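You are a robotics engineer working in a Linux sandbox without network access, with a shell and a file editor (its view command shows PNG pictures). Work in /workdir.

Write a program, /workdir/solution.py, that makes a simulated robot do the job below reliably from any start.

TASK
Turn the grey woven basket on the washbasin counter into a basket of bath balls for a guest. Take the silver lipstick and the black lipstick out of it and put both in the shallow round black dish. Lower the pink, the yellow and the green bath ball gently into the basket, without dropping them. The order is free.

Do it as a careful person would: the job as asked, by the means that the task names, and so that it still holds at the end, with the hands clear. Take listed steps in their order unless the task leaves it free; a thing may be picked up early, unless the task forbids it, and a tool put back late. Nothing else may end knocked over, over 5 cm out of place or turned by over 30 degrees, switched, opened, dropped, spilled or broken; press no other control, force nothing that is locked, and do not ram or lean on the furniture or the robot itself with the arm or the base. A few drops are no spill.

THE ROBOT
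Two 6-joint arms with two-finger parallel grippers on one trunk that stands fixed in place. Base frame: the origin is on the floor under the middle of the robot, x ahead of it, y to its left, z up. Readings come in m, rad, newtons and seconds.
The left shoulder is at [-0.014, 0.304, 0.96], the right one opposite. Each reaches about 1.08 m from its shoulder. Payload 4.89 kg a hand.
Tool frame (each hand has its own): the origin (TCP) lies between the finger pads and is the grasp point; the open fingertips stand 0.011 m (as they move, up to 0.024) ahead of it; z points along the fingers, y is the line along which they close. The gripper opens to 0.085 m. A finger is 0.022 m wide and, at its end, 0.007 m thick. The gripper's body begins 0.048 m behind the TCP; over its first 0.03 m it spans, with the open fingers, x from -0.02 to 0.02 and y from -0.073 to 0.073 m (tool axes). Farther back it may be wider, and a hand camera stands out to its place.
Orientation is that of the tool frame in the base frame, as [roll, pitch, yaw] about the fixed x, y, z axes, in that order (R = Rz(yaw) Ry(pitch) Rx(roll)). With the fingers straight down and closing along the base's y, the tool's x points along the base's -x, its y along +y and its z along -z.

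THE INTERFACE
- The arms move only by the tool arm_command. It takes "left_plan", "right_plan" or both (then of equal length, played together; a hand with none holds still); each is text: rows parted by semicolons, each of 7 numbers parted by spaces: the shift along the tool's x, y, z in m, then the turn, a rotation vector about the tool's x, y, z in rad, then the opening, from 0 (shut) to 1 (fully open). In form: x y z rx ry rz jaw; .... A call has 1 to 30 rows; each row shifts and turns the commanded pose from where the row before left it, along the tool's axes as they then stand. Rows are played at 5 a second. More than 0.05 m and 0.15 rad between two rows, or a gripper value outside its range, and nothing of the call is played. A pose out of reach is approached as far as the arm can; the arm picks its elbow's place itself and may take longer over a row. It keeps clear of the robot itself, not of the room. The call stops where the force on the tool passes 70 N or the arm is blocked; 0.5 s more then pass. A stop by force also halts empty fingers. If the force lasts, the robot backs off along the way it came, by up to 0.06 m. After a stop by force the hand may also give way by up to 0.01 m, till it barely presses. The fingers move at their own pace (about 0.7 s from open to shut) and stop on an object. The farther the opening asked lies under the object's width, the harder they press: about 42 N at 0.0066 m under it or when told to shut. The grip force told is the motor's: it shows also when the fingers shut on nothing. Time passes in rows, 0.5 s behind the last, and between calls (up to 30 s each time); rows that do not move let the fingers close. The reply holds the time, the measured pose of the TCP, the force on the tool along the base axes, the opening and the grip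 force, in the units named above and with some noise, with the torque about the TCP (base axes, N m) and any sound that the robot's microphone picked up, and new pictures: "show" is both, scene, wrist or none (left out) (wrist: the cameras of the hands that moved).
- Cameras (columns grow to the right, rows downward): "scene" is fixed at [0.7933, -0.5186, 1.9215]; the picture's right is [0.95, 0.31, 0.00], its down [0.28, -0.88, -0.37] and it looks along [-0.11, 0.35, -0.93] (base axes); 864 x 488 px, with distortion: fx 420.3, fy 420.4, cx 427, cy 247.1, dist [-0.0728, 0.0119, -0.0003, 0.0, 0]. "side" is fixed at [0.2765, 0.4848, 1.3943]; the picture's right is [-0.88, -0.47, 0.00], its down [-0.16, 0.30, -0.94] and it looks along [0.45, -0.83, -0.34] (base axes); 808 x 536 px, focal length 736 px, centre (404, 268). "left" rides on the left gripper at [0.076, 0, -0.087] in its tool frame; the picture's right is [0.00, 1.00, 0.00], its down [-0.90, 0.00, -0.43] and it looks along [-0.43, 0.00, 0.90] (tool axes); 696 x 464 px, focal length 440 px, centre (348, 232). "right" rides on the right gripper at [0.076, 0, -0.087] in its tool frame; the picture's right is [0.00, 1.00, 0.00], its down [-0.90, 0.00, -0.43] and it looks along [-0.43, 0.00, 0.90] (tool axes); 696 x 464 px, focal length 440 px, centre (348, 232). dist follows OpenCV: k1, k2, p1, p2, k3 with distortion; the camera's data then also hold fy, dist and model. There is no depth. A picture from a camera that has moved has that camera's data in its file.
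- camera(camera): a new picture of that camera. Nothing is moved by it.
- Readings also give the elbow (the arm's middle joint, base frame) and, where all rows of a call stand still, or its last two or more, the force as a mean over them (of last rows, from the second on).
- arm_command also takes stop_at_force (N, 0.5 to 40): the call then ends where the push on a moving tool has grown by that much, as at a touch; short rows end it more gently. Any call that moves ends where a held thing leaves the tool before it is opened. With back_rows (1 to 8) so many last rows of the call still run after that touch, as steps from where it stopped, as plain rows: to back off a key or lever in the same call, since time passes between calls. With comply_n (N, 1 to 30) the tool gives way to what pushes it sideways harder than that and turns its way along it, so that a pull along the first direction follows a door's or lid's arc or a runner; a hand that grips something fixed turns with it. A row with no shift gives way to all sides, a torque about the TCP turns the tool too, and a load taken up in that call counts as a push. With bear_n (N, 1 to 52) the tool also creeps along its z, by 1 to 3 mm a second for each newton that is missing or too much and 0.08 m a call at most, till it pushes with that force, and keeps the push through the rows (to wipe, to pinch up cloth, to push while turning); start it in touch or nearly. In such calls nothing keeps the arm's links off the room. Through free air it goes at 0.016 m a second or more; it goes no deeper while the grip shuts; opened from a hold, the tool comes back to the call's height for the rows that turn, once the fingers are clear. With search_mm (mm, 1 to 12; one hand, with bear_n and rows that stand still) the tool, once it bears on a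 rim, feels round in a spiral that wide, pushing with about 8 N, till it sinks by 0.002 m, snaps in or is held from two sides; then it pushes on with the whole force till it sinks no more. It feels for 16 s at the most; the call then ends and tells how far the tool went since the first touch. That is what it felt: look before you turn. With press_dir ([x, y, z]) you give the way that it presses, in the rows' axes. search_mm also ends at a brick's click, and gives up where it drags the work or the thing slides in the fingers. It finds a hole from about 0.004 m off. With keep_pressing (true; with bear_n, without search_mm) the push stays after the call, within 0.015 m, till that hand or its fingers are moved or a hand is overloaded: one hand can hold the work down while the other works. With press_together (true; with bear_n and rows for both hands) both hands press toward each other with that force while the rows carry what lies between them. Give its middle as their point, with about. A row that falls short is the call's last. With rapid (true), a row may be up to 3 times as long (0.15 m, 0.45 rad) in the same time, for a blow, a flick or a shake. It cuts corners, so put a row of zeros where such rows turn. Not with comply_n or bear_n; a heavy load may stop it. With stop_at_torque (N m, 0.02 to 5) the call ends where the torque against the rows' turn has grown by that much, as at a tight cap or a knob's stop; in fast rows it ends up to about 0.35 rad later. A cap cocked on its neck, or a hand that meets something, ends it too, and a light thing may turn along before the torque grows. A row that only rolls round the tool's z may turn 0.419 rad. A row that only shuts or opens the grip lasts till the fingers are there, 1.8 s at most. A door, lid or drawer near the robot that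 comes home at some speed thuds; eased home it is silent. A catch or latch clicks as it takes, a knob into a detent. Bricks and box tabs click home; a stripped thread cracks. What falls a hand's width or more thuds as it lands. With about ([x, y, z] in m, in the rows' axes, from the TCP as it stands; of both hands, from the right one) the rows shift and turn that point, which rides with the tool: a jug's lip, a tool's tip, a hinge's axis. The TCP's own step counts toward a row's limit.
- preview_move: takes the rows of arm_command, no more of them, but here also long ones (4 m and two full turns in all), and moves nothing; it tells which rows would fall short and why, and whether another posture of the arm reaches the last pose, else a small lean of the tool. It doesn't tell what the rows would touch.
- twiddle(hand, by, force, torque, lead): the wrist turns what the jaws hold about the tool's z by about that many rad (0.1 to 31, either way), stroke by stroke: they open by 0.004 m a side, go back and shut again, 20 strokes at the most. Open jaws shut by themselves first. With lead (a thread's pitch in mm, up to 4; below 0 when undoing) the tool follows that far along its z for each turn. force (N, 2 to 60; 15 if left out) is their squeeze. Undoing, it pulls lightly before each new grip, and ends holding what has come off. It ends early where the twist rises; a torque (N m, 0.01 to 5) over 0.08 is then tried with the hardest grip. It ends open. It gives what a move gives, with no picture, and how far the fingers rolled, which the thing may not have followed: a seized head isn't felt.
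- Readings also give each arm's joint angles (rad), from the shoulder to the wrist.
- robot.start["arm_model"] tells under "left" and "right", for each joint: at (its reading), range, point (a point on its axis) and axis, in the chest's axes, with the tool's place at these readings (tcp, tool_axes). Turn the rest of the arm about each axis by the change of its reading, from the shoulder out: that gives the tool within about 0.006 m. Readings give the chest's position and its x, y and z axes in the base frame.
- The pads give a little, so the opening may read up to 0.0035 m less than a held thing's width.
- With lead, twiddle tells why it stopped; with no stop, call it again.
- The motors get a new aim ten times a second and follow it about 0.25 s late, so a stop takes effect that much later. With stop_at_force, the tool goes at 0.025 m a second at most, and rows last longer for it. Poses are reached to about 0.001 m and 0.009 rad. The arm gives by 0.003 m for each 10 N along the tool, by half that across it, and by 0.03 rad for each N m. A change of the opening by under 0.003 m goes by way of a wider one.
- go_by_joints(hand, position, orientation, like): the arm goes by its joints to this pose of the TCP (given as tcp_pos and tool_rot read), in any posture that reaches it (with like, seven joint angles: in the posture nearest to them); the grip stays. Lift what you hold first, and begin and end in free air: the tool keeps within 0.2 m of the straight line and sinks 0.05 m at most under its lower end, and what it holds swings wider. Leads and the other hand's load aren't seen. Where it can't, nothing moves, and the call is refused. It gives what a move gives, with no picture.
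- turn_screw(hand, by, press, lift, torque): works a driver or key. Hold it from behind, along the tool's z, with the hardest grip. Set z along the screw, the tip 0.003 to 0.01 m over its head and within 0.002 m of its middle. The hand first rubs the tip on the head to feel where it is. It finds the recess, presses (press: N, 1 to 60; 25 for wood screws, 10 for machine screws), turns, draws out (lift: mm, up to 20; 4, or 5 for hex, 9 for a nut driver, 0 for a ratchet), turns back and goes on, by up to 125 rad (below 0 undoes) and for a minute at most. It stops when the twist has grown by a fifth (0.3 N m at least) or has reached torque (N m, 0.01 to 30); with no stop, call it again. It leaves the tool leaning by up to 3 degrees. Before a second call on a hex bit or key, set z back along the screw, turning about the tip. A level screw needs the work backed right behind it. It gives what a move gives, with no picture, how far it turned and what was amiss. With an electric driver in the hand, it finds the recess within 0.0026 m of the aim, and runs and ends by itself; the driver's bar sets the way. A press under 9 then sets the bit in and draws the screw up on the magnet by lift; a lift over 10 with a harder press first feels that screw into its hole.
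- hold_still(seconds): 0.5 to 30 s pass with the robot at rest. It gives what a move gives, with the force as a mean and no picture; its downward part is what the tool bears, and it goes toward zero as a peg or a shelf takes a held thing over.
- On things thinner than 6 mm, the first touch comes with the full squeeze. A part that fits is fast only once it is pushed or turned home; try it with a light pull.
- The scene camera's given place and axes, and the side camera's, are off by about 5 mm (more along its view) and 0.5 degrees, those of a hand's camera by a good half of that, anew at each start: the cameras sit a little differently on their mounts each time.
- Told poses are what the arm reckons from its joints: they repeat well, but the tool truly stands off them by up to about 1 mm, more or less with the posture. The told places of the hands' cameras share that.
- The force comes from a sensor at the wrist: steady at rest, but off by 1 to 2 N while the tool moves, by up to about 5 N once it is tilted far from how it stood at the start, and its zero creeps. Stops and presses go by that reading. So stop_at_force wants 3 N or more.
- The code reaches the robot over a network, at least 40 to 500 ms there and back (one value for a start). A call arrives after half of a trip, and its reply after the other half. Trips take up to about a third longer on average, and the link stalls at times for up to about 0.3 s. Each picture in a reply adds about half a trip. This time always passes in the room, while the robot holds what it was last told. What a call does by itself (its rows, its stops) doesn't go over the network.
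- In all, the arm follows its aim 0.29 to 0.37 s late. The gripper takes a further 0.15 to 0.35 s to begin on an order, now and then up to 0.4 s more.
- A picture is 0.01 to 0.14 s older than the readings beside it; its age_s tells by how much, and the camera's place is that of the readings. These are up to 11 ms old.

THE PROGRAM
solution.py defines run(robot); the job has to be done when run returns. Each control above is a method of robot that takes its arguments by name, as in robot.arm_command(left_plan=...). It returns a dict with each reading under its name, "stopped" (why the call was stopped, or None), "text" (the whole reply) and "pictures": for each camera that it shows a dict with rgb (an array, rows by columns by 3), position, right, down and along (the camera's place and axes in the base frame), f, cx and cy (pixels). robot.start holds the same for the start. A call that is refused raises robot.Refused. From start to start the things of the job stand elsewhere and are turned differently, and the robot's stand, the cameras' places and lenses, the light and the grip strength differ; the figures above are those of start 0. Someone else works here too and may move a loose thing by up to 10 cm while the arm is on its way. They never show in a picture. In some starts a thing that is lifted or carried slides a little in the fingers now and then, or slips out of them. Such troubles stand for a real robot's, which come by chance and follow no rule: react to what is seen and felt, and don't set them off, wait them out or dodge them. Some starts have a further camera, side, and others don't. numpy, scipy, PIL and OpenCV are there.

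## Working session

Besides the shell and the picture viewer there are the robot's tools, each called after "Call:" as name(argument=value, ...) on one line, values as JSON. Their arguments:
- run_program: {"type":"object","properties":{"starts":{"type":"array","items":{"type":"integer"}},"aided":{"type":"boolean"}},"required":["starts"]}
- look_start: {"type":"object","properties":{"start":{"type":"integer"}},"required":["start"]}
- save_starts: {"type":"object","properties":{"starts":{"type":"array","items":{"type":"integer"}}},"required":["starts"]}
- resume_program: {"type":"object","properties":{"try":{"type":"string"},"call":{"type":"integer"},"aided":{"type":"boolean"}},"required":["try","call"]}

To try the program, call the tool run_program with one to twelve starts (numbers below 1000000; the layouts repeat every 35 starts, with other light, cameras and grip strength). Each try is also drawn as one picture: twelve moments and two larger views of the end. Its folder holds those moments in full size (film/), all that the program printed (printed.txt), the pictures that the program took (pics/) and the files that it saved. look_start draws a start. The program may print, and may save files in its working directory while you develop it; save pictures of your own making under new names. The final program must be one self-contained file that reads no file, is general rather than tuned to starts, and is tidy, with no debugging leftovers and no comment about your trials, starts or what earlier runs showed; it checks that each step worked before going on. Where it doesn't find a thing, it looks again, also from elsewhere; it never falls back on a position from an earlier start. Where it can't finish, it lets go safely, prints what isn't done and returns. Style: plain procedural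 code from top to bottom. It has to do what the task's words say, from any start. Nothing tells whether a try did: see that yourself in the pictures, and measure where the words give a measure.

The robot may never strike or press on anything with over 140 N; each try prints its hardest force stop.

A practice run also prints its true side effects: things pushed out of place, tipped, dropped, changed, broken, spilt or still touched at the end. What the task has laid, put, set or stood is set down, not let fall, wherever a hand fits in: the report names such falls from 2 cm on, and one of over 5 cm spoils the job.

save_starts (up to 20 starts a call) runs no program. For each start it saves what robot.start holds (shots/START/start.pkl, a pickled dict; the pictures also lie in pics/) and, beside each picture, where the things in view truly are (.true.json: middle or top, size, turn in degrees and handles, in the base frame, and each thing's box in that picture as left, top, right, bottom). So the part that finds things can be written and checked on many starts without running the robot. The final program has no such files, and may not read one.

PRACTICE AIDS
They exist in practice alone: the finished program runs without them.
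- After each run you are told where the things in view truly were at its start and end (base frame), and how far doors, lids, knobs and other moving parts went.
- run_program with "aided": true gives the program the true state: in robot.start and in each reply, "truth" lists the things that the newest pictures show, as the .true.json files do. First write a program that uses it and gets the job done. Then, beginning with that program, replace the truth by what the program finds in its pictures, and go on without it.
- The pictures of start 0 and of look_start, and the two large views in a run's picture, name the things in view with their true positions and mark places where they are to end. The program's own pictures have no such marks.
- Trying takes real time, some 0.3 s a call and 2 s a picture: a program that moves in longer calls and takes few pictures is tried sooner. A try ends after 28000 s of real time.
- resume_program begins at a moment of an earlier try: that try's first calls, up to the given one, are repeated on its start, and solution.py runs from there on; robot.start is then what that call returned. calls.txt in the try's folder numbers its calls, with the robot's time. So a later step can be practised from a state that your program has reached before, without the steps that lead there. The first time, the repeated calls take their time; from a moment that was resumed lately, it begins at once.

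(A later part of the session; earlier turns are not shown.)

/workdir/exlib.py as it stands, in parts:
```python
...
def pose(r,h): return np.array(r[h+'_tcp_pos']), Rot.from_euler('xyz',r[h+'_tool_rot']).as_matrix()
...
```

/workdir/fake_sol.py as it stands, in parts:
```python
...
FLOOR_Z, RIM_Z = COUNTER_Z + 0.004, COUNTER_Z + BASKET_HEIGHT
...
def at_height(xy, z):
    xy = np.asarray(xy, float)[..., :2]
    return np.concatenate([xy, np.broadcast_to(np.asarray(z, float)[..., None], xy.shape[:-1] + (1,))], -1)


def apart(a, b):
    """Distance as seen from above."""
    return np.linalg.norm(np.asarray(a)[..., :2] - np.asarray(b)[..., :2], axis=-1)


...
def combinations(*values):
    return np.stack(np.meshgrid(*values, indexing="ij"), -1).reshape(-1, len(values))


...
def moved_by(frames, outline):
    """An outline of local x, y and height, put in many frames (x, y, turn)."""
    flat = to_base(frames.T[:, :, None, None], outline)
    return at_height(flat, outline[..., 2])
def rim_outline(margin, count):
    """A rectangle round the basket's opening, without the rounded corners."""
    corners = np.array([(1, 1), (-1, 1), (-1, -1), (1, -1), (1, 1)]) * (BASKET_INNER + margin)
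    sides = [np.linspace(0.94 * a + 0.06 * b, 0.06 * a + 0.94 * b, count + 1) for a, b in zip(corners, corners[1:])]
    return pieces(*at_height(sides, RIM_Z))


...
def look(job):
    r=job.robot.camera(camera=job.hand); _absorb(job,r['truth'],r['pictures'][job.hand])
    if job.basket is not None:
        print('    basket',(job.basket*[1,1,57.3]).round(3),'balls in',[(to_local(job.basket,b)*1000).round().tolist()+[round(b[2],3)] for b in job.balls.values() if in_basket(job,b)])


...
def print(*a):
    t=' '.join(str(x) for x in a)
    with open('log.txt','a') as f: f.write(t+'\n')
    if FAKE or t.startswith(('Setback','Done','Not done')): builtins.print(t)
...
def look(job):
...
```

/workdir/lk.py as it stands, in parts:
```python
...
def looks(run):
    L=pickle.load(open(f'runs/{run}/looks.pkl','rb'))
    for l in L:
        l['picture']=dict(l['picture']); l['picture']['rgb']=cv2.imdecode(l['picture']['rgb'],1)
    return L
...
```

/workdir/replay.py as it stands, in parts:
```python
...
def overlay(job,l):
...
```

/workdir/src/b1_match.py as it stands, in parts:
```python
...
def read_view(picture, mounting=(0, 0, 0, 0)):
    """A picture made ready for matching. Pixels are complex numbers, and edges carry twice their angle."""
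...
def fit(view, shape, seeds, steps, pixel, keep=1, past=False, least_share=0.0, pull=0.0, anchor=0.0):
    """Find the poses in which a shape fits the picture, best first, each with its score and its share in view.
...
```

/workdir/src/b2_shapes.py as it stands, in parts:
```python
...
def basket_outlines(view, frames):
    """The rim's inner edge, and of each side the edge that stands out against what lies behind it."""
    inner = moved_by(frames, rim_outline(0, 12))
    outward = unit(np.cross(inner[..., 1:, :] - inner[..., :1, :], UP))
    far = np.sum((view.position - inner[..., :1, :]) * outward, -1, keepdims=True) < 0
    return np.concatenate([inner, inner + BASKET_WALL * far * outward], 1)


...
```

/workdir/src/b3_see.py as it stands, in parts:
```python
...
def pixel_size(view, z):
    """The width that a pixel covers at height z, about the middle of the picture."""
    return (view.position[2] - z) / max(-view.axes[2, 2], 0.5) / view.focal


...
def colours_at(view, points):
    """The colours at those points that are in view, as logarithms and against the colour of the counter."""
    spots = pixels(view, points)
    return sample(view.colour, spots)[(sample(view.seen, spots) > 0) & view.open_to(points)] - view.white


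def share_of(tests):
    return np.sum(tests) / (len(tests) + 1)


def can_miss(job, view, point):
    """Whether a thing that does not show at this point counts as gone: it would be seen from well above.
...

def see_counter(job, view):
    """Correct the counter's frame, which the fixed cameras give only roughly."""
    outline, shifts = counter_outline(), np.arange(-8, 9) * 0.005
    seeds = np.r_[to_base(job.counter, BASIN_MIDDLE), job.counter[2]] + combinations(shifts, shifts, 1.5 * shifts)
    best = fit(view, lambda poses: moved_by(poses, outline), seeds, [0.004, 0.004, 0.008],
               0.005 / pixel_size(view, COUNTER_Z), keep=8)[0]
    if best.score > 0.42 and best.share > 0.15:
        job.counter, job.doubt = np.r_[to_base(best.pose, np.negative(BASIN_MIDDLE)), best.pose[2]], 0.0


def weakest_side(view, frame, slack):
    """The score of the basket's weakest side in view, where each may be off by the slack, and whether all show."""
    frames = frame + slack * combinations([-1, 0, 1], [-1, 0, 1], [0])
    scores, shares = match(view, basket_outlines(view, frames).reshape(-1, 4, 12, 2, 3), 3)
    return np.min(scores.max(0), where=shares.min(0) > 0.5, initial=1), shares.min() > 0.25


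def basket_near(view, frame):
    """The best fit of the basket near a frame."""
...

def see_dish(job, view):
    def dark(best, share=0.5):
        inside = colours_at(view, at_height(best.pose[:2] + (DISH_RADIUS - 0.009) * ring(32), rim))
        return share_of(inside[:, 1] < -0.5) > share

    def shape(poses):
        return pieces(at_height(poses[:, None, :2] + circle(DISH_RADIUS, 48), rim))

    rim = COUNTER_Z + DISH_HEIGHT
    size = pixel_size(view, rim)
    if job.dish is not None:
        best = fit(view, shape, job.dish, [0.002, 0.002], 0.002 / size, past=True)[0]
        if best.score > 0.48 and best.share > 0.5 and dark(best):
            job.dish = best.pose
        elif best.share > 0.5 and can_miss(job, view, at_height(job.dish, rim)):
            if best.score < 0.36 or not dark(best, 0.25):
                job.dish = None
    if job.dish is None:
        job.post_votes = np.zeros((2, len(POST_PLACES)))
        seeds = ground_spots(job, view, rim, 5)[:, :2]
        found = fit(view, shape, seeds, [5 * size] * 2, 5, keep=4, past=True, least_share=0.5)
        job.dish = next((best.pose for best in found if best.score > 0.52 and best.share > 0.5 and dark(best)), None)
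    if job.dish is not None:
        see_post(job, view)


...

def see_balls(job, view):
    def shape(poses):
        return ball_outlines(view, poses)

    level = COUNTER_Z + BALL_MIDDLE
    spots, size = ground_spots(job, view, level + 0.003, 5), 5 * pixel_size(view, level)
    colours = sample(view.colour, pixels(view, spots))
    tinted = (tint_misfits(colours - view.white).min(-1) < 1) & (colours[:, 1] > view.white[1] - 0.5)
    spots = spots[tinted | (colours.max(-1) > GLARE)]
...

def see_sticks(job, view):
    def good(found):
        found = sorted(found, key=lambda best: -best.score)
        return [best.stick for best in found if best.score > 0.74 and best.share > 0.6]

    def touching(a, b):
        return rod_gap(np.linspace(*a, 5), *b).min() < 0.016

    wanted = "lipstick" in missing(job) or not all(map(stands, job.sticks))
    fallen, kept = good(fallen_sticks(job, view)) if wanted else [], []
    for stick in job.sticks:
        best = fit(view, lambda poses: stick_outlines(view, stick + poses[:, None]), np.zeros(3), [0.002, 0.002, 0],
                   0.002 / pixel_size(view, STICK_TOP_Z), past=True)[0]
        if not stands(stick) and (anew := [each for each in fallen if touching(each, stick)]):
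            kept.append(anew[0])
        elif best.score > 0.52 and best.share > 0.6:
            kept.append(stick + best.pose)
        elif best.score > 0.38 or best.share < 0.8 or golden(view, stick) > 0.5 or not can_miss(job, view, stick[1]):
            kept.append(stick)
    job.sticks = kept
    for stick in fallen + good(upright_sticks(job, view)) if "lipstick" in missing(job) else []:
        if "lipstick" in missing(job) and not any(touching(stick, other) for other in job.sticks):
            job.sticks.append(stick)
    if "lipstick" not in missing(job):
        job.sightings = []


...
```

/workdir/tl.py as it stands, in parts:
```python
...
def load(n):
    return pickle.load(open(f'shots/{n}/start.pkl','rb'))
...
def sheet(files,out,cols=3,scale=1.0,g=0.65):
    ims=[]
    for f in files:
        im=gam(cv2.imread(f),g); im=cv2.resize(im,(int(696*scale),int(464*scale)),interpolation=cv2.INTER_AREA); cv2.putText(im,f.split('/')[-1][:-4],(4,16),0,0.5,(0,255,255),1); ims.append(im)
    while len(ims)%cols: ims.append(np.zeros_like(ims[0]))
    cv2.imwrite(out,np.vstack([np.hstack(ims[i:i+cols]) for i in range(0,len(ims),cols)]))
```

```bash
cd /workdir && cat replay.py | head -60; cat lk.py; cat src/b1_match.py src/b2_shapes.py
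```

```text
"""replay.py RUN.. : feed logged pictures through the vision code and compare with truth"""
import sys, pickle, time, glob, os, lk, tl
exec(''.join(open(f'src/{f}.py').read() for f in 'a_head b1_match b2_shapes b3_see c_robot d_plan e_task z_table'.split()))
np.set_printoptions(precision=1,suppress=True,linewidth=190)
def draw(im,view,outline,col):
    for a,b in pixels(view,outline).reshape(-1,2):
        if abs(a)<3000 and abs(b)<3000:
            m=(a+b)/2; a=m+(a-m)*.5; b=m+(b-m)*.5
            cv2.line(im,(int(a.real*16),int(a.imag*16)),(int(b.real*16),int(b.imag*16)),col,1,cv2.LINE_AA,4)
def overlay(job,l):
    v=read_view(l['picture'],job.mountings[l['camera']]); im=tl.gam(l['picture']['rgb'],.6).copy()
    draw(im,v,moved_by(np.r_[to_base(job.counter,BASIN_MIDDLE),job.counter[2]][None],counter_outline()),(0,255,255))
    if job.basket is not None: draw(im,v,moved_by(job.basket[None],rim_outline(0,10)),(255,0,0))
    if job.dish is not None:
        draw(im,v,pieces(at_height(job.dish+circle(DISH_RADIUS,48),.872)),(255,0,0))
        for p in job.posts: draw(im,v,pieces(at_height(np.tile(p,(12,1)),np.linspace(.872,.975,12))),(255,0,255))
    for c,b in job.balls.items(): draw(im,v,ball_outlines(v,b[None]),dict(pink=(255,0,0),yellow=(0,0,255),green=(0,160,0))[c])
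    for s in job.sticks: draw(im,v,stick_outlines(v,s[None]),(0,255,0))
    if job.load:
        place,turn=measured_pose(l['reading'],l['camera']); draw(im,v,ball_outlines(v,place+job.load.spheres[:,:3]@turn.T) if job.load.colour else stick_outlines(v,(place+job.load.ends@turn.T)[None]),(0,0,255))
    return im
def replay(run,show=(),quiet=False):
    S=pickle.load(open(f'runs/{run}/start.pkl','rb')); n=int(run.split('start')[1]); now={}
    robot=SimpleNamespace(start=S,camera=lambda camera:dict(pictures={camera:now.get('p') or S['pictures'][camera]}))
    job=begin(robot); first_look(job); ims=[]; prev=None; E=[]; known={}
    for i,l in enumerate(lk.looks(run)):
        if l['camera'] not in('left','right'): continue
        st=SimpleNamespace(**pickle.loads(l['state'])); job.hand=l['camera']; job.reading=l['reading']; now['p']=l['picture']; place,turn=measured_pose(job.reading,job.hand)
        T=l['truth'] or []
        if st.load and not prev:
            src=st.load.source if hasattr(st.load,'source') else place
            if st.load.colour:
                c=min(job.balls,key=lambda c:apart(job.balls[c],src)); del job.balls[c]; st.load.colour=c
            else: job.sticks=[s for s in job.sticks if s is not min(job.sticks,key=lambda k:apart(k.mean(0),np.reshape(src,(-1,3)).mean(0)))]
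        if st.load and prev: st.load.colour=prev.colour
        if st.load and not hasattr(st.load,'up'): st.load.up=-UP
        if prev and not st.load:
            if prev.colour:
                new=[b for b in st.balls.values() if in_basket(job,b) and all(apart(b,o)>.02 for o in job.balls.values())]
                if new: job.balls[prev.colour]=new[-1]
            elif st.sticks: job.sticks.append(st.sticks[-1])
        job.surveying=False; job.load=prev=st.load; t=time.time(); look(job); msg=[]; t=time.time()-t
        if i==0 or job.doubt: tr=LAYOUTS[n%35,4:]; msg.append('counter %s %.1f doubt %g'%(to_local(tr,to_base(job.counter,(-.3,-.05)))*1e3-(-300,-50),((job.counter[2]-tr[2])*57.3+180)%360-180,job.doubt))
        for t_ in tl.get(T,'woven basket'):
            if job.basket is not None:
                e=apart(job.basket,t_['centre'])*1e3; a=(np.degrees(job.basket[2])-t_['yaw']+90)%180-90; E.append(('basket',e))
                if e>4 or abs(a)>2: msg.append('basket off %.1f %.1f'%(e,a))
        for t_ in tl.get(T,'ring dish'):
            f=[*t_['centre'][:2],np.radians(t_['yaw'])]
            if job.dish is not None:
                e=apart(job.dish,to_base(f,(-.0007,.0018)))*1e3; d=apart(np.array(job.posts),to_base(f,(.052,.014)))*1e3; E.append(('dish',e))
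                if e>5 or d.min()>6 or d.max()>15: msg.append('dish off %.1f posts %d %.0f..%.0f'%(e,len(d),d.min(),d.max()))
        tb=[np.array(t_['centre']) for t_ in tl.get(T,'bath fizzer')]
        for b in tb:
            if job.load and job.load.colour and np.linalg.norm(b-place)<.04:
                e=(job.load.spheres[0,:3]-(b-[0,0,.002]-place)@turn)*1e3; E.append(('held',np.linalg.norm(e[[0,2]])))
                if abs(e[[0,2]]).max()>3: msg.append('held off %s'%e)
                continue
            e=min([apart(b,o) for o in job.balls.values()]+[9])*1e3; E.append(('ball',e))
            if e>4.5: msg.append('ball off %.1f %s'%(e,'in' if in_basket(job,b) else ''))
import pickle, numpy as np, cv2, sys, glob, tl
def looks(run):
    L=pickle.load(open(f'runs/{run}/looks.pkl','rb'))
    for l in L:
        l['picture']=dict(l['picture']); l['picture']['rgb']=cv2.imdecode(l['picture']['rgb'],1)
    return L
def sheet(ims,out,cols=3):
    ims=list(ims)
    while len(ims)%cols: ims.append(ims[0]*0)
    cv2.imwrite(out,np.vstack([np.hstack(ims[i:i+cols]) for i in range(0,len(ims),cols)])[...,::-1])
if __name__=='__main__':
    L=looks(sys.argv[1]); sel=[int(a) for a in sys.argv[3:]] or range(len(L)); sc=float(sys.argv[2]); ims=[]
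    for i in sel:
        im=cv2.resize(tl.gam(L[i]['picture']['rgb'],0.65),None,fx=sc,fy=sc,interpolation=cv2.INTER_AREA); cv2.putText(im,str(i),(4,16),0,0.6,(255,255,0),2); ims.append(im)
    sheet(ims,'v/lk.png',max(1,int(1450/(696*sc))))
    print(len(L))


# ---------------------------------------------------------------- matching outlines to pictures

def read_view(picture, mounting=(0, 0, 0, 0)):
    """A picture made ready for matching. Pixels are complex numbers, and edges carry twice their angle."""
    axes = Rotation.from_euler("z", mounting[2]).as_matrix() @ [picture["right"], picture["down"], picture["along"]]
    rgb = picture["rgb"].astype(np.float32)
    slopes = []
    for blur in (1.2, 4.0):
        smooth = cv2.GaussianBlur(np.log(rgb + 70), (0, 0), blur)
        slopes.append((cv2.Sobel(smooth, -1, 1, 0) + 1j * cv2.Sobel(smooth, -1, 0, 1)) / 8)
    slope = np.sqrt(np.mean(slopes[0] ** 2, -1)) + 1e-9
    faint = max(2.0 * np.median(np.abs(slope)), 0.004)
    across, down = ((100 * part / faint).astype(np.int16) for part in (slope.real, slope.imag))
    ridges = cv2.Canny(across, down, 80, 80, L2gradient=True)
    crisp = np.maximum(np.mean((slopes[0] - slopes[1]) * slopes[0].conj(), -1).real / np.abs(slope), 0)
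    edges = (ridges > 0) * crisp ** 2 / (crisp ** 2 + faint ** 2) * (slope / np.abs(slope)) ** 2
    parts = np.dstack([edges.real, edges.imag]).astype(np.float32)
    seen = np.zeros(rgb.shape[:2], np.uint8)
    seen[3:-3, 3:-3] = 1
    return SimpleNamespace(
        position=picture["position"] - np.delete(mounting, 2) @ axes, axes=axes.T, focal=picture["f"],
        centre=picture["cx"] + 1j * picture["cy"],
        bend=np.zeros(2) if picture.get("dist") is None else picture["dist"][:2],
        edges={blur: (cv2.GaussianBlur(parts, (0, 0), blur) * 2.5 * blur).view(np.complex64)[..., 0] for blur in BLURS},
        colour=np.log(cv2.GaussianBlur(rgb, (0, 0), 1.5) + 4), seen=seen)


def pixels(view, points):
    local = (np.asarray(points, np.float32) - view.position.astype(np.float32)) @ view.axes.astype(np.float32)
    spot = (local[..., 0] + np.complex64(1j) * local[..., 1]) / np.maximum(local[..., 2], 0.001)
    square = np.minimum(np.abs(spot) ** 2, 3)
    return spot * (view.focal * (1 + square * (view.bend[0] + square * view.bend[1]))) + view.centre


def sample(image, spots):
    rows = np.clip(spots.imag + 0.5, 0, image.shape[0] - 1).astype(np.int32)
    return image[rows, np.clip(spots.real + 0.5, 0, image.shape[1] - 1).astype(np.int32)]


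def pieces(*lines):
    """Cut lines, each given by its points, into straight pieces: an array of piece, end and coordinate."""
    return np.concatenate([np.stack([line[..., :-1, :], line[..., 1:, :]], -2) for line in lines], -3)


def circle(radii, count):
    return (radii * ring(count))[np.arange(count + 1) % count]


def match(view, outlines, blur, past=False):
    """For many outlines: how well the parts in view lie on edges (1 at best), and what share is in view."""
    ends = pixels(view, outlines)
    middle, along = (ends[..., 0] + ends[..., 1]) / 2, ends[..., 1] - ends[..., 0]
    length = np.minimum(np.abs(along), view.focal) + 1e-6
    agreement = -(sample(view.edges[blur], middle) * (along.conj() / length) ** 2).real
    seen = sample(view.seen, middle) * length
    if past:
        seen *= view.open_to(outlines.mean(-2))
    whole = length.sum(-1)
    return np.sum(np.clip(agreement, -0.5, 1) * seen, -1) / (seen.sum(-1) + 0.1 * whole), seen.sum(-1) / whole


def fit(view, shape, seeds, steps, pixel, keep=1, past=False, least_share=0.0, pull=0.0, anchor=0.0):
    """Find the poses in which a shape fits the picture, best first, each with its score and its share in view.

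    The best few seeds are improved in ever finer steps; pixel is the size of the first steps in the picture.
    With past, what the basket hides does not count. pull draws a pose toward the anchor.
    """
    def scores(poses, size):
        blur = min(BLURS, key=lambda value: abs(np.log(value / (0.6 * size))))
        parts = [match(view, shape(part), blur, past) for part in np.array_split(poses, len(poses) // 2000 + 1)]
        score, share = np.concatenate(parts, 1)
        away = np.sum(((poses - anchor) / np.maximum(steps, 1e-6)) ** 2, -1)
        return score - np.maximum(least_share - share, 0) - pull * away, score, share

    if not len(seeds):
        return []
    seeds, steps, poses = np.atleast_2d(seeds), np.asarray(steps), []
    merit = scores(seeds, pixel)[0]
    while len(poses) < keep and np.isfinite(merit.max()):
        poses.append(seeds[np.argmax(merit)])
        merit[np.all(np.abs(seeds - poses[-1]) <= 2.5 * steps + 1e-9, -1)] = -np.inf
    poses, moves = np.array(poses), combinations(*([0, -1, 1] if step else [0] for step in steps)) * steps
    for scale in np.repeat(0.5 ** np.arange(max(np.log2(pixel), 0) + 2), 3):
        near = poses[:, None] + scale * moves
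        merit = scores(near.reshape(-1, len(steps)), scale * pixel)[0].reshape(len(poses), -1)
        poses = near[np.arange(len(poses)), np.argmax(merit, 1)]
    merit, score, share = scores(poses, 2.5)
    return [SimpleNamespace(pose=poses[row], score=score[row], share=share[row]) for row in np.argsort(-merit)]


def moved_by(frames, outline):
    """An outline of local x, y and height, put in many frames (x, y, turn)."""
    flat = to_base(frames.T[:, :, None, None], outline)
    return at_height(flat, outline[..., 2])


# ---------------------------------------------------------------- outlines

def pad_outline():
    """The edges of the open hand's fingers that its camera sees, in the tool frame."""
    lines = [((11, 44.1, -26), (11, 44.1, 5), 9), ((11, 49, -26), (11, 49, 5), 9), ((11, 52.6, -26), (11, 52.6, -7), 6),
             ((7, 42.6, 11), (-7, 42.6, 11), 5), ((-11, 42.6, 7), (-11, 42.6, -27), 7)]
    lines += 3 * [((11, 44, -26.8), (11, 48, -26.8), 3), ((11, 42, 7.3), (11, 48, 7.3), 4),
                  ((11, 49.3, -1.2), (11, 50.8, -1.2), 2), ((11, 42, -30.2), (11, 44.5, -30.2), 2)]
    lines = [np.linspace(*line) for line in lines] + 2 * [np.c_[np.full(5, 11), (50.8, -33.7) + 5.9 * ring(20)[:5]]]
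    return pieces(*(line * (1, side, 1) / 1000 for line in lines for side in (1, -1)))


def counter_outline():
    """The basin and the four edges of the counter, about the basin's middle."""
    corners = np.array([(0, 0), (0, 1), (1, 1), (1, 0), (0, 0)]) * -np.array(COUNTER_SIZE) - BASIN_MIDDLE
    edges = [at_height(np.linspace(a, b, int(apart(a, b) / 0.025)), COUNTER_Z) for a, b in zip(corners, corners[1:])]
    return pieces(*2 * [at_height(circle(np.array(BASIN_RADII), 64), COUNTER_Z + 0.008)], *edges)


def rim_outline(margin, count):
    """A rectangle round the basket's opening, without the rounded corners."""
    corners = np.array([(1, 1), (-1, 1), (-1, -1), (1, -1), (1, 1)]) * (BASKET_INNER + margin)
    sides = [np.linspace(0.94 * a + 0.06 * b, 0.06 * a + 0.94 * b, count + 1) for a, b in zip(corners, corners[1:])]
    return pieces(*at_height(sides, RIM_Z))


def basket_outlines(view, frames):
    """The rim's inner edge, and of each side the edge that stands out against what lies behind it."""
    inner = moved_by(frames, rim_outline(0, 12))
    outward = unit(np.cross(inner[..., 1:, :] - inner[..., :1, :], UP))
    far = np.sum((view.position - inner[..., :1, :]) * outward, -1, keepdims=True) < 0
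    return np.concatenate([inner, inner + BASKET_WALL * far * outward], 1)


def discs(centres, axes, radii, count):
    """Circles about many centres, each square to its axis."""
    first = unit(np.cross(axes, (0.6, 0.8, 0.01)))
    spokes = circle(1, count)
    return centres[:, None] + np.reshape(radii, (-1, 1, 1)) * (spokes @ np.stack([first, np.cross(axes, first)], 1))


def sphere_rims(view, centres, radius):
    sight = centres - view.position
    share = np.minimum(radius ** 2 / np.sum(sight ** 2, -1), 0.9)
    return discs(centres - share[:, None] * sight, unit(sight), radius * np.sqrt(1 - share), 32)


def ball_outlines(view, centres):
    """A bath ball is fuller toward its flat foot than toward its top."""
    spokes = (sphere_rims(view, centres, BALL_RADIUS) - centres[:, None]) / BALL_RADIUS
    radii = np.interp(spokes[..., 2], *BALL_PROFILE)
    return pieces(centres[:, None] + 0.0015 * UP + spokes * radii[..., None])


def rod_sides(view, starts, ends, radius, count):
    aside = radius * unit(np.cross(ends - starts, ends - view.position))
    return [np.linspace(starts + side * aside, ends + side * aside, count + 1, axis=1) for side in (1, -1)]


def stick_outlines(view, sticks):
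    """The top and the sides of the caps of many lipsticks, each given by its bottom and its top."""
    tops, axes = sticks[:, 1], unit(sticks[:, 1] - sticks[:, 0])
    return pieces(discs(tops, axes, CAP_RADIUS, 20), *rod_sides(view, tops - CAP_LENGTH * axes, tops, CAP_RADIUS, 8))


def fallen_outlines(view, sticks):
    """The same with the sides and the end of the base, which show when a lipstick lies."""
    bottoms, axes = sticks[:, 0], unit(sticks[:, 1] - sticks[:, 0])
    sides = rod_sides(view, bottoms, sticks[:, 1] - CAP_LENGTH * axes, STICK_RADIUS + 0.001, 5)
    end = np.linspace(sides[0][:, 0], sides[1][:, 0], 5, axis=1)
    return np.concatenate([stick_outlines(view, sticks), pieces(*sides, end)], 1)
```

```bash
cd /workdir && cat > r2.py <<'E'
from replay import *
np.set_printoptions(precision=3,suppress=True,linewidth=190)
L=lk.looks('031_start3668'); ims=[]
for i in (23,24,25,26,27,28):
    job=SimpleNamespace(**pickle.loads(L[i+1]['state'])); job.load=None
    t=tl.get(L[i]['truth'],'woven basket')[0]
    print(i,'est',job.basket[:2],np.degrees(job.basket[2]).round(1),'true',t['centre'],t['yaw'],t.get('tilt'), [b['centre'] for b in tl.get(L[i]['truth'],'bath fizzer')])
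    im=overlay(job,L[i]); v=read_view(L[i]['picture'],job.mountings[L[i]['camera']])
    b=basket_near(v,job.basket); print('   ',b)
    b=basket_near(v,np.r_[t['centre'][:2],np.radians(t['yaw'])]); print('   ',b)
    cv2.putText(im,str(i),(4,16),0,0.6,(255,255,0),2); ims.append(im)
lk.sheet(ims[:4],'v/p.png',2)
E
python r2.py
```

```text
23 est [0.763 0.25 ] 90.1 true [0.764, 0.249, 0.894] -90.0 0 [[0.634, 0.364, 0.874], [0.668, 0.28, 0.874], [0.774, 0.272, 0.878]]
    namespace(pose=array([0.764, 0.25 , 1.569]), score=np.float64(0.3995211746063005), share=np.float64(0.4642714515696644), weakest=np.float64(0.8829362191665965), whole=np.False_)
    namespace(pose=array([ 0.764,  0.25 , -1.558]), score=np.float64(0.40938403506243165), share=np.float64(0.46452801534597393), weakest=np.float64(0.862886970453019), whole=np.False_)
24 est [0.763 0.25 ] 90.1 true [0.751, 0.237, 0.894] -89.0 0 [[0.634, 0.364, 0.874], [0.668, 0.28, 0.874], [0.756, 0.246, 0.878]]
    namespace(pose=array([0.755, 0.242, 1.614]), score=np.float64(0.2370733385767483), share=np.float64(1.0), weakest=np.float64(0.2835148118321988), whole=np.True_)
    namespace(pose=array([ 0.75 ,  0.237, -1.546]), score=np.float64(0.393364182443203), share=np.float64(1.0), weakest=np.float64(0.41395796257699313), whole=np.True_)
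25 est [0.763 0.25 ] 90.1 true [0.751, 0.237, 0.894] -89.0 0 [[0.634, 0.364, 0.874], [0.668, 0.28, 0.874], [0.756, 0.246, 0.878]]
    namespace(pose=array([0.764, 0.242, 1.561]), score=np.float64(0.19428804358877624), share=np.float64(0.6143780783970646), weakest=np.float64(-0.029712361905210642), whole=np.False_)
    namespace(pose=array([ 0.751,  0.237, -1.544]), score=np.float64(0.4050301715759705), share=np.float64(0.5923349097800168), weakest=np.float64(0.3844169679861268), whole=np.False_)
26 est [0.756 0.242] 91.6 true [0.752, 0.237, 0.894] -89.0 0 [[0.634, 0.364, 0.874], [0.668, 0.28, 0.874], [0.757, 0.246, 0.878]]
    namespace(pose=array([0.756, 0.238, 1.599]), score=np.float64(0.5815124967747903), share=np.float64(1.0), weakest=np.float64(0.4379240282098635), whole=np.True_)
    namespace(pose=array([ 0.752,  0.237, -1.542]), score=np.float64(0.5913939632841435), share=np.float64(1.0), weakest=np.float64(0.3781627396839148), whole=np.True_)
27 est [0.756 0.242] 91.6 true [0.752, 0.237, 0.894] -89.0 0 [[0.634, 0.364, 0.874], [0.668, 0.28, 0.874], [0.757, 0.246, 0.878]]
    namespace(pose=array([0.752, 0.238, 1.603]), score=np.float64(0.3971012298460956), share=np.float64(0.5075955120106054), weakest=np.float64(0.658427089665819), whole=np.False_)
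    namespace(pose=array([ 0.752,  0.238, -1.538]), score=np.float64(0.40120013521718245), share=np.float64(0.5075410568949964), weakest=np.float64(0.6670569974842631), whole=np.False_)
28 est [0.754 0.241] 91.4 true [0.752, 0.237, 0.894] -89.0 0 [[0.634, 0.364, 0.874], [0.668, 0.28, 0.874], [0.758, 0.246, 0.878]]
    namespace(pose=array([0.752, 0.237, 1.579]), score=np.float64(0.618565892319141), share=np.float64(1.0), weakest=np.float64(0.8810316653837972), whole=np.True_)
    namespace(pose=array([ 0.752,  0.236, -1.553]), score=np.float64(0.6249937666245241), share=np.float64(1.0), weakest=np.float64(0.884054366421256), whole=np.True_)
```

View /workdir/v/p.png

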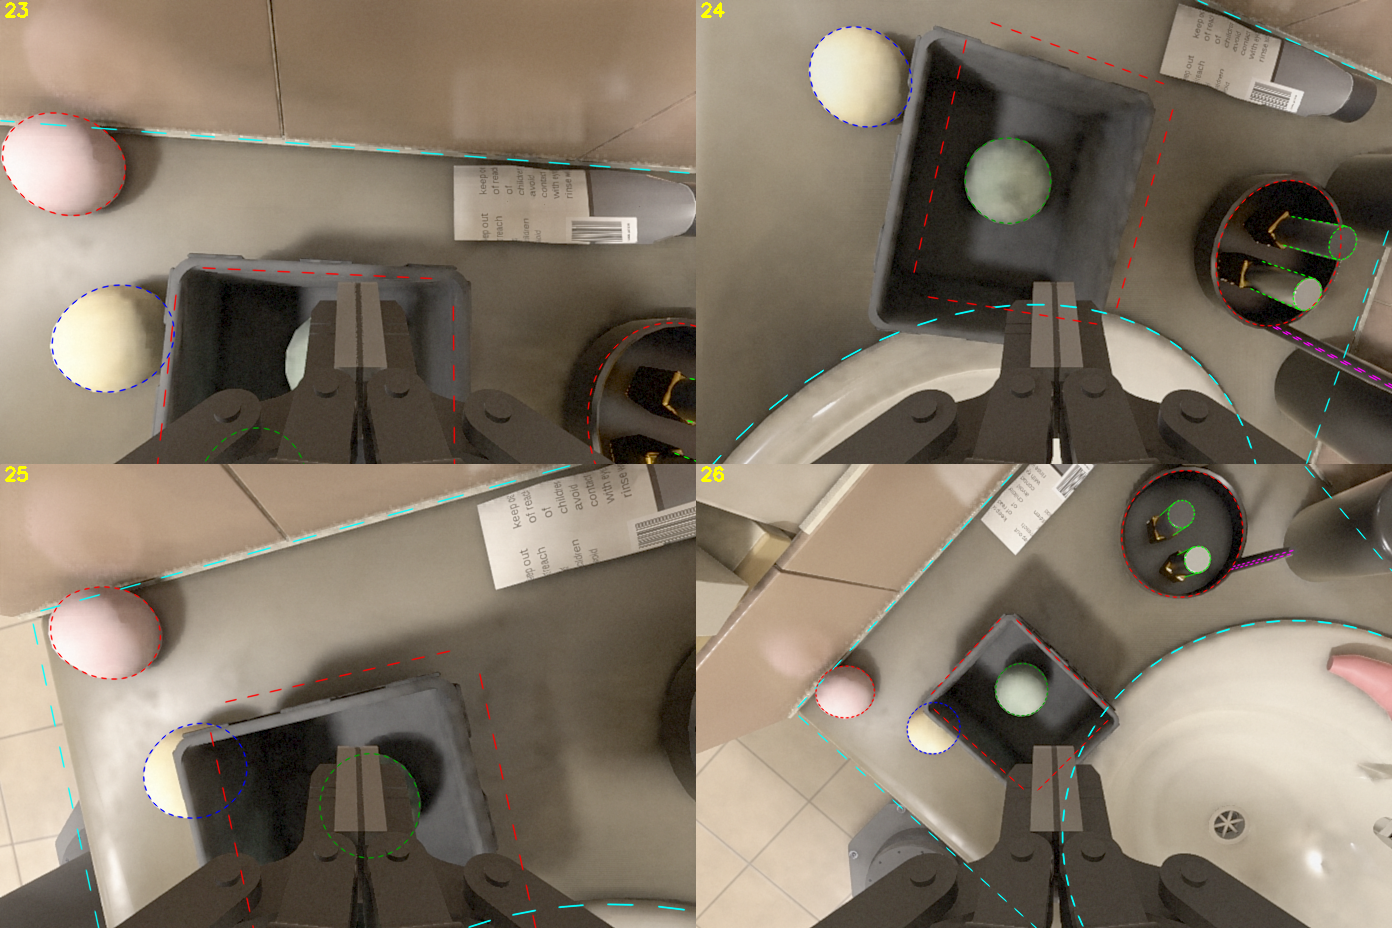

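```bash
cd /workdir && cat > r2.py <<'E'
from replay import *
np.set_printoptions(precision=4,suppress=True,linewidth=190)
L=lk.looks('031_start3668'); ims=[]
_sb=see_basket
def see_basket(job,v):
    b=basket_near(v,job.basket); print('  from est ',b.pose,'%.2f share %.2f weakest %.2f'%(b.score,b.share,b.weakest),b.whole,'slack %.2f'%weakest_side(v,b.pose,.0015)[0],can_miss(job,v,at_height(job.basket,RIM_Z)),len(job.failed_poses))
    b=basket_near(v,np.r_[t['centre'][:2],np.radians(t['yaw'])]); print('  from true',b.pose,'%.2f share %.2f weakest %.2f'%(b.score,b.share,b.weakest),b.whole)
    _sb(job,v); print('  ->',job.basket)
for i in (24,25,26,27,28,29):
    job=SimpleNamespace(**pickle.loads(L[i]['state'])); job.reading=L[i]['reading']; job.robot=SimpleNamespace(camera=lambda camera:dict(pictures={camera:L[i]['picture']}))
    t=tl.get(L[i]['truth'],'woven basket')[0]
    print(i,'est',job.basket,'true',t['centre'],t['yaw'])
    look(job)
E
python r2.py
```

```text
24 est [0.763  0.2498 1.5727] true [0.751, 0.237, 0.894] -89.0
25 est [0.763  0.2498 1.5727] true [0.751, 0.237, 0.894] -89.0
26 est [0.763  0.2498 1.5727] true [0.752, 0.237, 0.894] -89.0
27 est [0.756  0.2423 1.5989] true [0.752, 0.237, 0.894] -89.0
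28 est [0.756  0.2423 1.5989] true [0.752, 0.237, 0.894] -89.0
29 est [0.7544 0.2406 1.5944] true [0.752, 0.237, 0.894] -89.0
```

```bash
cd /workdir && sed -i 's/^for i in (24/import replay as RP; RP.see_basket=see_basket\nfor i in (24/' r2.py && python r2.py
```

```text
24 est [0.763  0.2498 1.5727] true [0.751, 0.237, 0.894] -89.0
  from est  [0.7551 0.2419 1.612 ] 0.27 share 0.79 weakest 0.54 False slack 0.54 True 0
  from true [ 0.7504  0.2375 -1.5477] 0.45 share 0.78 weakest 0.42 True
  -> [0.763  0.2498 1.5727]
25 est [0.763  0.2498 1.5727] true [0.751, 0.237, 0.894] -89.0
  from est  [0.7568 0.2429 1.5914] 0.25 share 0.41 weakest 0.78 False slack 0.81 True 0
  from true [ 0.751   0.2372 -1.5421] 0.54 share 0.37 weakest 0.76 False
  -> [0.763  0.2498 1.5727]
26 est [0.763  0.2498 1.5727] true [0.752, 0.237, 0.894] -89.0
  from est  [0.756  0.2423 1.5989] 0.59 share 0.74 weakest 0.86 True slack 0.86 True 1
  from true [ 0.7522  0.2375 -1.5421] 0.72 share 0.73 weakest 0.86 True
  -> [0.756  0.2423 1.5989]
27 est [0.756  0.2423 1.5989] true [0.752, 0.237, 0.894] -89.0
  from est  [0.7521 0.2381 1.6083] 0.40 share 0.45 weakest 0.64 False slack 0.72 True 1
  from true [ 0.7521  0.238  -1.5346] 0.40 share 0.45 weakest 0.65 False
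  -> [0.756  0.2423 1.5989]
28 est [0.756  0.2423 1.5989] true [0.752, 0.237, 0.894] -89.0
  from est  [0.752  0.2381 1.5877] 0.62 share 0.81 weakest 0.89 False slack 0.90 True 2
  from true [ 0.752   0.2375 -1.5458] 0.62 share 0.81 weakest 0.89 False
  -> [0.7544 0.2406 1.5944]
29 est [0.7544 0.2406 1.5944] true [0.752, 0.237, 0.894] -89.0
  from est  [0.7535 0.238  1.6   ] 0.54 share 0.38 weakest 0.83 False slack 0.86 False 2
  from true [ 0.7536  0.238  -1.5365] 0.53 share 0.38 weakest 0.82 False
  -> [0.7544 0.2406 1.5944]
```

```bash
cd /workdir && ls runs/*/looks.pkl | sed 's/runs\///; s/_start.*//' | sort | uniq -c | tr '\n' ' '; cat > t_wide.py <<'E'
"""basket tracking from a true or displaced prior, on logged looks with truth"""
import replay as RP, lk, tl, pickle, sys, glob, numpy as np
from replay import *
rng=np.random.default_rng(int(sys.argv[1])); out=[]
def probe(job,v):
    true=np.r_[t['centre'][:2],np.radians(t['yaw'])]
    for kind in (0,1):
        prior=job.basket.copy()
        if kind:
            a=rng.uniform(0,6.3); r=rng.uniform(.006,.026); prior=true+[r*np.cos(a),r*np.sin(a),rng.normal(0,.03)]
        near=basket_near(v,prior)
        shifts=np.arange(-8,9)*.003
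        w=fit(v,lambda p:basket_outlines(v,p),prior+combinations(shifts,shifts,[0]),[.001,.001,.015],.001/pixel_size(v,RIM_Z),keep=6)[0]
        w=basket_near(v,w.pose)
        inside=lambda b:share_of(colours_at(v,moved_by(b.pose[None],rim_outline(-.004,8))[0,:,0])[:,0]<0)
        row=[kind,apart(prior,true),can_miss(job,v,at_height(prior,RIM_Z))]
        for b in (near,w): row+=[apart(b.pose,true),apart(b.pose,prior),b.score,b.share,b.weakest,b.whole,weakest_side(v,b.pose,.0015)[0],inside(b)]
        out.append((run,i,row))
RP.see_basket=probe
for n in('see_dish','see_balls','see_sticks','see_counter'): setattr(RP,n,lambda j,v:None)
runs=[r.split('/')[1] for r in sorted(glob.glob('runs/*/looks.pkl')) if int(r[5:8])>=13][int(sys.argv[1])::2]
for run in runs:
    L=lk.looks(run)
    for i,l in enumerate(L):
        if l['camera'] not in('left','right') or not l['truth']: continue
        job=SimpleNamespace(**{**dict(stations=[1],failed_poses=[],sticks=[]),**pickle.loads(l['state'])}); job.stations=[1]; job.basket_home=1
        T=tl.get(l['truth'],'woven basket')
        if not T or job.basket is None or not hasattr(job,'whites') or not isinstance(job.whites,dict): continue
        t=T[0]; job.reading=l['reading']; job.robot=SimpleNamespace(camera=lambda camera:dict(pictures={camera:l['picture']}))
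        try: look(job)
        except Exception as e: print(run,i,repr(e)); break
    pickle.dump(out,open('/tmp/wide%s.pkl'%sys.argv[1],'wb'))
print(len(out))
E
export OMP_NUM_THREADS=1; (timeout 560 python t_wide.py 0 > /tmp/w0.txt 2>&1 &  timeout 560 python t_wide.py 1 > /tmp/w1.txt 2>&1; wait); tail -5 /tmp/w0.txt /tmp/w1.txt
```

```text
      6 009       8 010       3 011       4 013      10 014       4 015       4 016       4 017       9 018      11 021       1 022       8 026      12 031 tail: option used in invalid context -- 5
```

```bash
cd /workdir && tail -n 5 /tmp/w0.txt; tail -n 5 /tmp/w1.txt; cat > t_wide2.py <<'E'
import pickle,numpy as np
O=pickle.load(open('/tmp/wide0.pkl','rb'))+pickle.load(open('/tmp/wide1.pkl','rb'))
A=np.array([r for _,_,r in O],float); kind,perr,cm=A[:,:3].T
N=dict(zip('err mv score share weakest whole slack inside'.split(),A[:,3:11].T)); W=dict(zip(N,A[:,11:].T))
def outcome(B):
    acc=(B['share']>.55)&(B['score']>.33)&(B['weakest']>.3)
    drop=~acc&(B['share']>.5)&(cm>0)&((B['score']<.25)|(B['slack']<.32))
    trust=np.where((B['whole']>0)|(B['mv']>.006),1,.4)
    err=np.where(acc,trust*B['err']+(1-trust)*perr,perr)
    return acc,drop,err
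def rep(name,B):
    acc,drop,err=outcome(B); s=''
    for k in (0,1):
        m=(kind==k)&(perr<.03)
        if k: m&=(cm>0)&(W['share']>.55)
        s+=' | n %d acc %d drop %d  kept-bad>5mm %d >10mm %d  made worse>3mm %d'%(m.sum(),(acc&m).sum(),(drop&m).sum(),(m&~drop&(err>.005)).sum(),(m&~drop&(err>.01)).sum(),(m&~drop&(err>perr+.003)).sum())
    print(name,s)
rep('now     ',N)
for d in (0.02,.05,.08,.1,.15):
  for ws in (.33,.4):
    use=(W['score']>N['score']+d)&(W['share']>.55)&(W['score']>ws)&(W['weakest']>.3)
    rep('wide %.2f %.2f'%(d,ws),{k:np.where(use,W[k],N[k]) for k in N})
E
python t_wide2.py
```

```text
now       | n 1407 acc 788 drop 2  kept-bad>5mm 8 >10mm 1  made worse>3mm 3 | n 727 acc 285 drop 356  kept-bad>5mm 152 >10mm 97  made worse>3mm 1
wide 0.02 0.33  | n 1407 acc 792 drop 1  kept-bad>5mm 11 >10mm 2  made worse>3mm 7 | n 727 acc 714 drop 9  kept-bad>5mm 27 >10mm 8  made worse>3mm 3
wide 0.02 0.40  | n 1407 acc 792 drop 1  kept-bad>5mm 11 >10mm 2  made worse>3mm 7 | n 727 acc 702 drop 19  kept-bad>5mm 29 >10mm 10  made worse>3mm 3
wide 0.05 0.33  | n 1407 acc 791 drop 1  kept-bad>5mm 9 >10mm 1  made worse>3mm 5 | n 727 acc 713 drop 9  kept-bad>5mm 32 >10mm 9  made worse>3mm 2
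wide 0.05 0.40  | n 1407 acc 791 drop 1  kept-bad>5mm 9 >10mm 1  made worse>3mm 5 | n 727 acc 701 drop 19  kept-bad>5mm 34 >10mm 11  made worse>3mm 2
wide 0.08 0.33  | n 1407 acc 790 drop 1  kept-bad>5mm 7 >10mm 0  made worse>3mm 3 | n 727 acc 711 drop 9  kept-bad>5mm 42 >10mm 11  made worse>3mm 2
wide 0.08 0.40  | n 1407 acc 790 drop 1  kept-bad>5mm 7 >10mm 0  made worse>3mm 3 | n 727 acc 700 drop 19  kept-bad>5mm 43 >10mm 12  made worse>3mm 2
wide 0.10 0.33  | n 1407 acc 790 drop 1  kept-bad>5mm 7 >10mm 0  made worse>3mm 3 | n 727 acc 705 drop 10  kept-bad>5mm 50 >10mm 16  made worse>3mm 1
wide 0.10 0.40  | n 1407 acc 790 drop 1  kept-bad>5mm 7 >10mm 0  made worse>3mm 3 | n 727 acc 695 drop 20  kept-bad>5mm 50 >10mm 16  made worse>3mm 1
wide 0.15 0.33  | n 1407 acc 790 drop 1  kept-bad>5mm 7 >10mm 0  made worse>3mm 3 | n 727 acc 672 drop 32  kept-bad>5mm 73 >10mm 27  made worse>3mm 1
wide 0.15 0.40  | n 1407 acc 790 drop 1  kept-bad>5mm 7 >10mm 0  made worse>3mm 3 | n 727 acc 666 drop 38  kept-bad>5mm 73 >10mm 27  made worse>3mm 1
```

```bash
cd /workdir && cat >> t_wide2.py <<'E'
print('partial views')
for lo in (.3,.4,.45):
 for d in (.1,.15,.2):
  for ws in (.4,.5):
    use=(W['score']>N['score']+d)&(W['share']<=.55)&(W['share']>lo)&(W['score']>ws)&(W['weakest']>.3)
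    s=''
    for k in (0,1):
        m=(kind==k)&(perr<.03)&(W['share']<=.55)&(W['share']>lo)
        s+=' | n %d used %d good %d worse %d'%(m.sum(),(m&use).sum(),(m&use&(W['err']<.004)).sum(),(m&use&(W['err']>perr+.002)).sum())
    print(lo,d,ws,s)
use=(W['score']>N['score']+.08)&(W['share']>.55)&(W['score']>.33)&(W['weakest']>.3)
acc,drop,err=outcome({k:np.where(use,W[k],N[k]) for k in N})
np.set_printoptions(precision=3,suppress=True,linewidth=200)
for j in np.flatnonzero(((kind==0)&(perr<.03)&(err>.005)&~drop)|(use&(W['err']>perr+.003))): print(O[j][:2],A[j])
print('kind0 with big prior error')
for j in np.flatnonzero((kind==0)&(perr>.02)): print(O[j][:2],use[j],acc[j],drop[j],A[j])
E
python t_wide2.py | tail -n +12
```

```text
partial views
0.3 0.1 0.4  | n 173 used 0 good 0 worse 0 | n 175 used 85 good 56 worse 5
0.3 0.1 0.5  | n 173 used 0 good 0 worse 0 | n 175 used 65 good 41 worse 5
0.3 0.15 0.4  | n 173 used 0 good 0 worse 0 | n 175 used 73 good 46 worse 5
0.3 0.15 0.5  | n 173 used 0 good 0 worse 0 | n 175 used 57 good 35 worse 5
0.3 0.2 0.4  | n 173 used 0 good 0 worse 0 | n 175 used 58 good 39 worse 4
0.3 0.2 0.5  | n 173 used 0 good 0 worse 0 | n 175 used 46 good 30 worse 4
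0.4 0.1 0.4  | n 108 used 0 good 0 worse 0 | n 112 used 55 good 38 worse 3
0.4 0.1 0.5  | n 108 used 0 good 0 worse 0 | n 112 used 35 good 23 worse 3
0.4 0.15 0.4  | n 108 used 0 good 0 worse 0 | n 112 used 49 good 32 worse 3
0.4 0.15 0.5  | n 108 used 0 good 0 worse 0 | n 112 used 33 good 21 worse 3
0.4 0.2 0.4  | n 108 used 0 good 0 worse 0 | n 112 used 40 good 28 worse 2
0.4 0.2 0.5  | n 108 used 0 good 0 worse 0 | n 112 used 28 good 19 worse 2
0.45 0.1 0.4  | n 71 used 0 good 0 worse 0 | n 75 used 31 good 22 worse 1
0.45 0.1 0.5  | n 71 used 0 good 0 worse 0 | n 75 used 20 good 14 worse 1
0.45 0.15 0.4  | n 71 used 0 good 0 worse 0 | n 75 used 28 good 19 worse 1
0.45 0.15 0.5  | n 71 used 0 good 0 worse 0 | n 75 used 19 good 13 worse 1
0.45 0.2 0.4  | n 71 used 0 good 0 worse 0 | n 75 used 23 good 16 worse 0
0.45 0.2 0.5  | n 71 used 0 good 0 worse 0 | n 75 used 17 good 12 worse 0
('015_start50', 23) [1.    0.015 1.    0.021 0.006 0.25  0.453 0.49  0.    0.576 0.875 0.02  0.026 0.698 0.671 0.745 0.    0.769 0.864]
('016_start54', 15) [1.    0.009 1.    0.012 0.003 0.396 0.75  0.021 1.    0.021 0.364 0.015 0.024 0.477 0.717 0.508 1.    0.543 0.391]
('021_start66', 12) [0.    0.002 1.    0.006 0.004 0.497 0.765 0.49  1.    0.587 0.708 0.006 0.004 0.497 0.765 0.49  1.    0.587 0.708]
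('021_start66', 13) [0.    0.006 1.    0.001 0.005 0.485 0.346 0.739 0.    0.757 0.929 0.001 0.005 0.485 0.346 0.739 0.    0.757 0.929]
('021_start66', 14) [0.    0.006 1.    0.006 0.    0.    0.    1.    0.    1.    0.    0.032 0.034 0.    0.    1.    0.    1.    0.   ]
('021_start66', 15) [0.    0.006 0.    0.006 0.    0.    0.    1.    0.    1.    0.    0.032 0.034 0.    0.    1.    0.    1.    0.   ]
('021_start66', 16) [0.    0.006 0.    0.006 0.    0.    0.    1.    0.    1.    0.    0.032 0.034 0.    0.    1.    0.    1.    0.   ]
('021_start66', 17) [0.    0.006 1.    0.008 0.008 0.485 0.136 0.865 0.    0.865 0.833 0.009 0.011 0.486 0.144 0.84  0.    0.865 0.8  ]
('018_start67', 22) [0.    0.001 1.    0.008 0.008 0.596 0.576 0.729 0.    0.848 0.941 0.008 0.008 0.596 0.576 0.729 0.    0.848 0.941]
kind0 with big prior error
('018_start60', 12) False False False [0.    0.043 0.    0.046 0.004 0.258 0.188 0.217 0.    0.242 0.8   0.067 0.028 0.354 0.307 0.513 0.    0.513 0.875]
('018_start60', 13) False False True [ 0.     0.043  1.     0.039  0.005  0.294  0.625 -0.009  0.     0.008  0.789  0.005  0.038  0.677  0.485  0.768  0.     0.809  0.923]
('018_start60', 15) False False True [0.    0.109 1.    0.11  0.001 0.148 0.644 0.033 0.    0.052 0.55  0.109 0.016 0.259 0.625 0.331 0.    0.418 0.526]
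```

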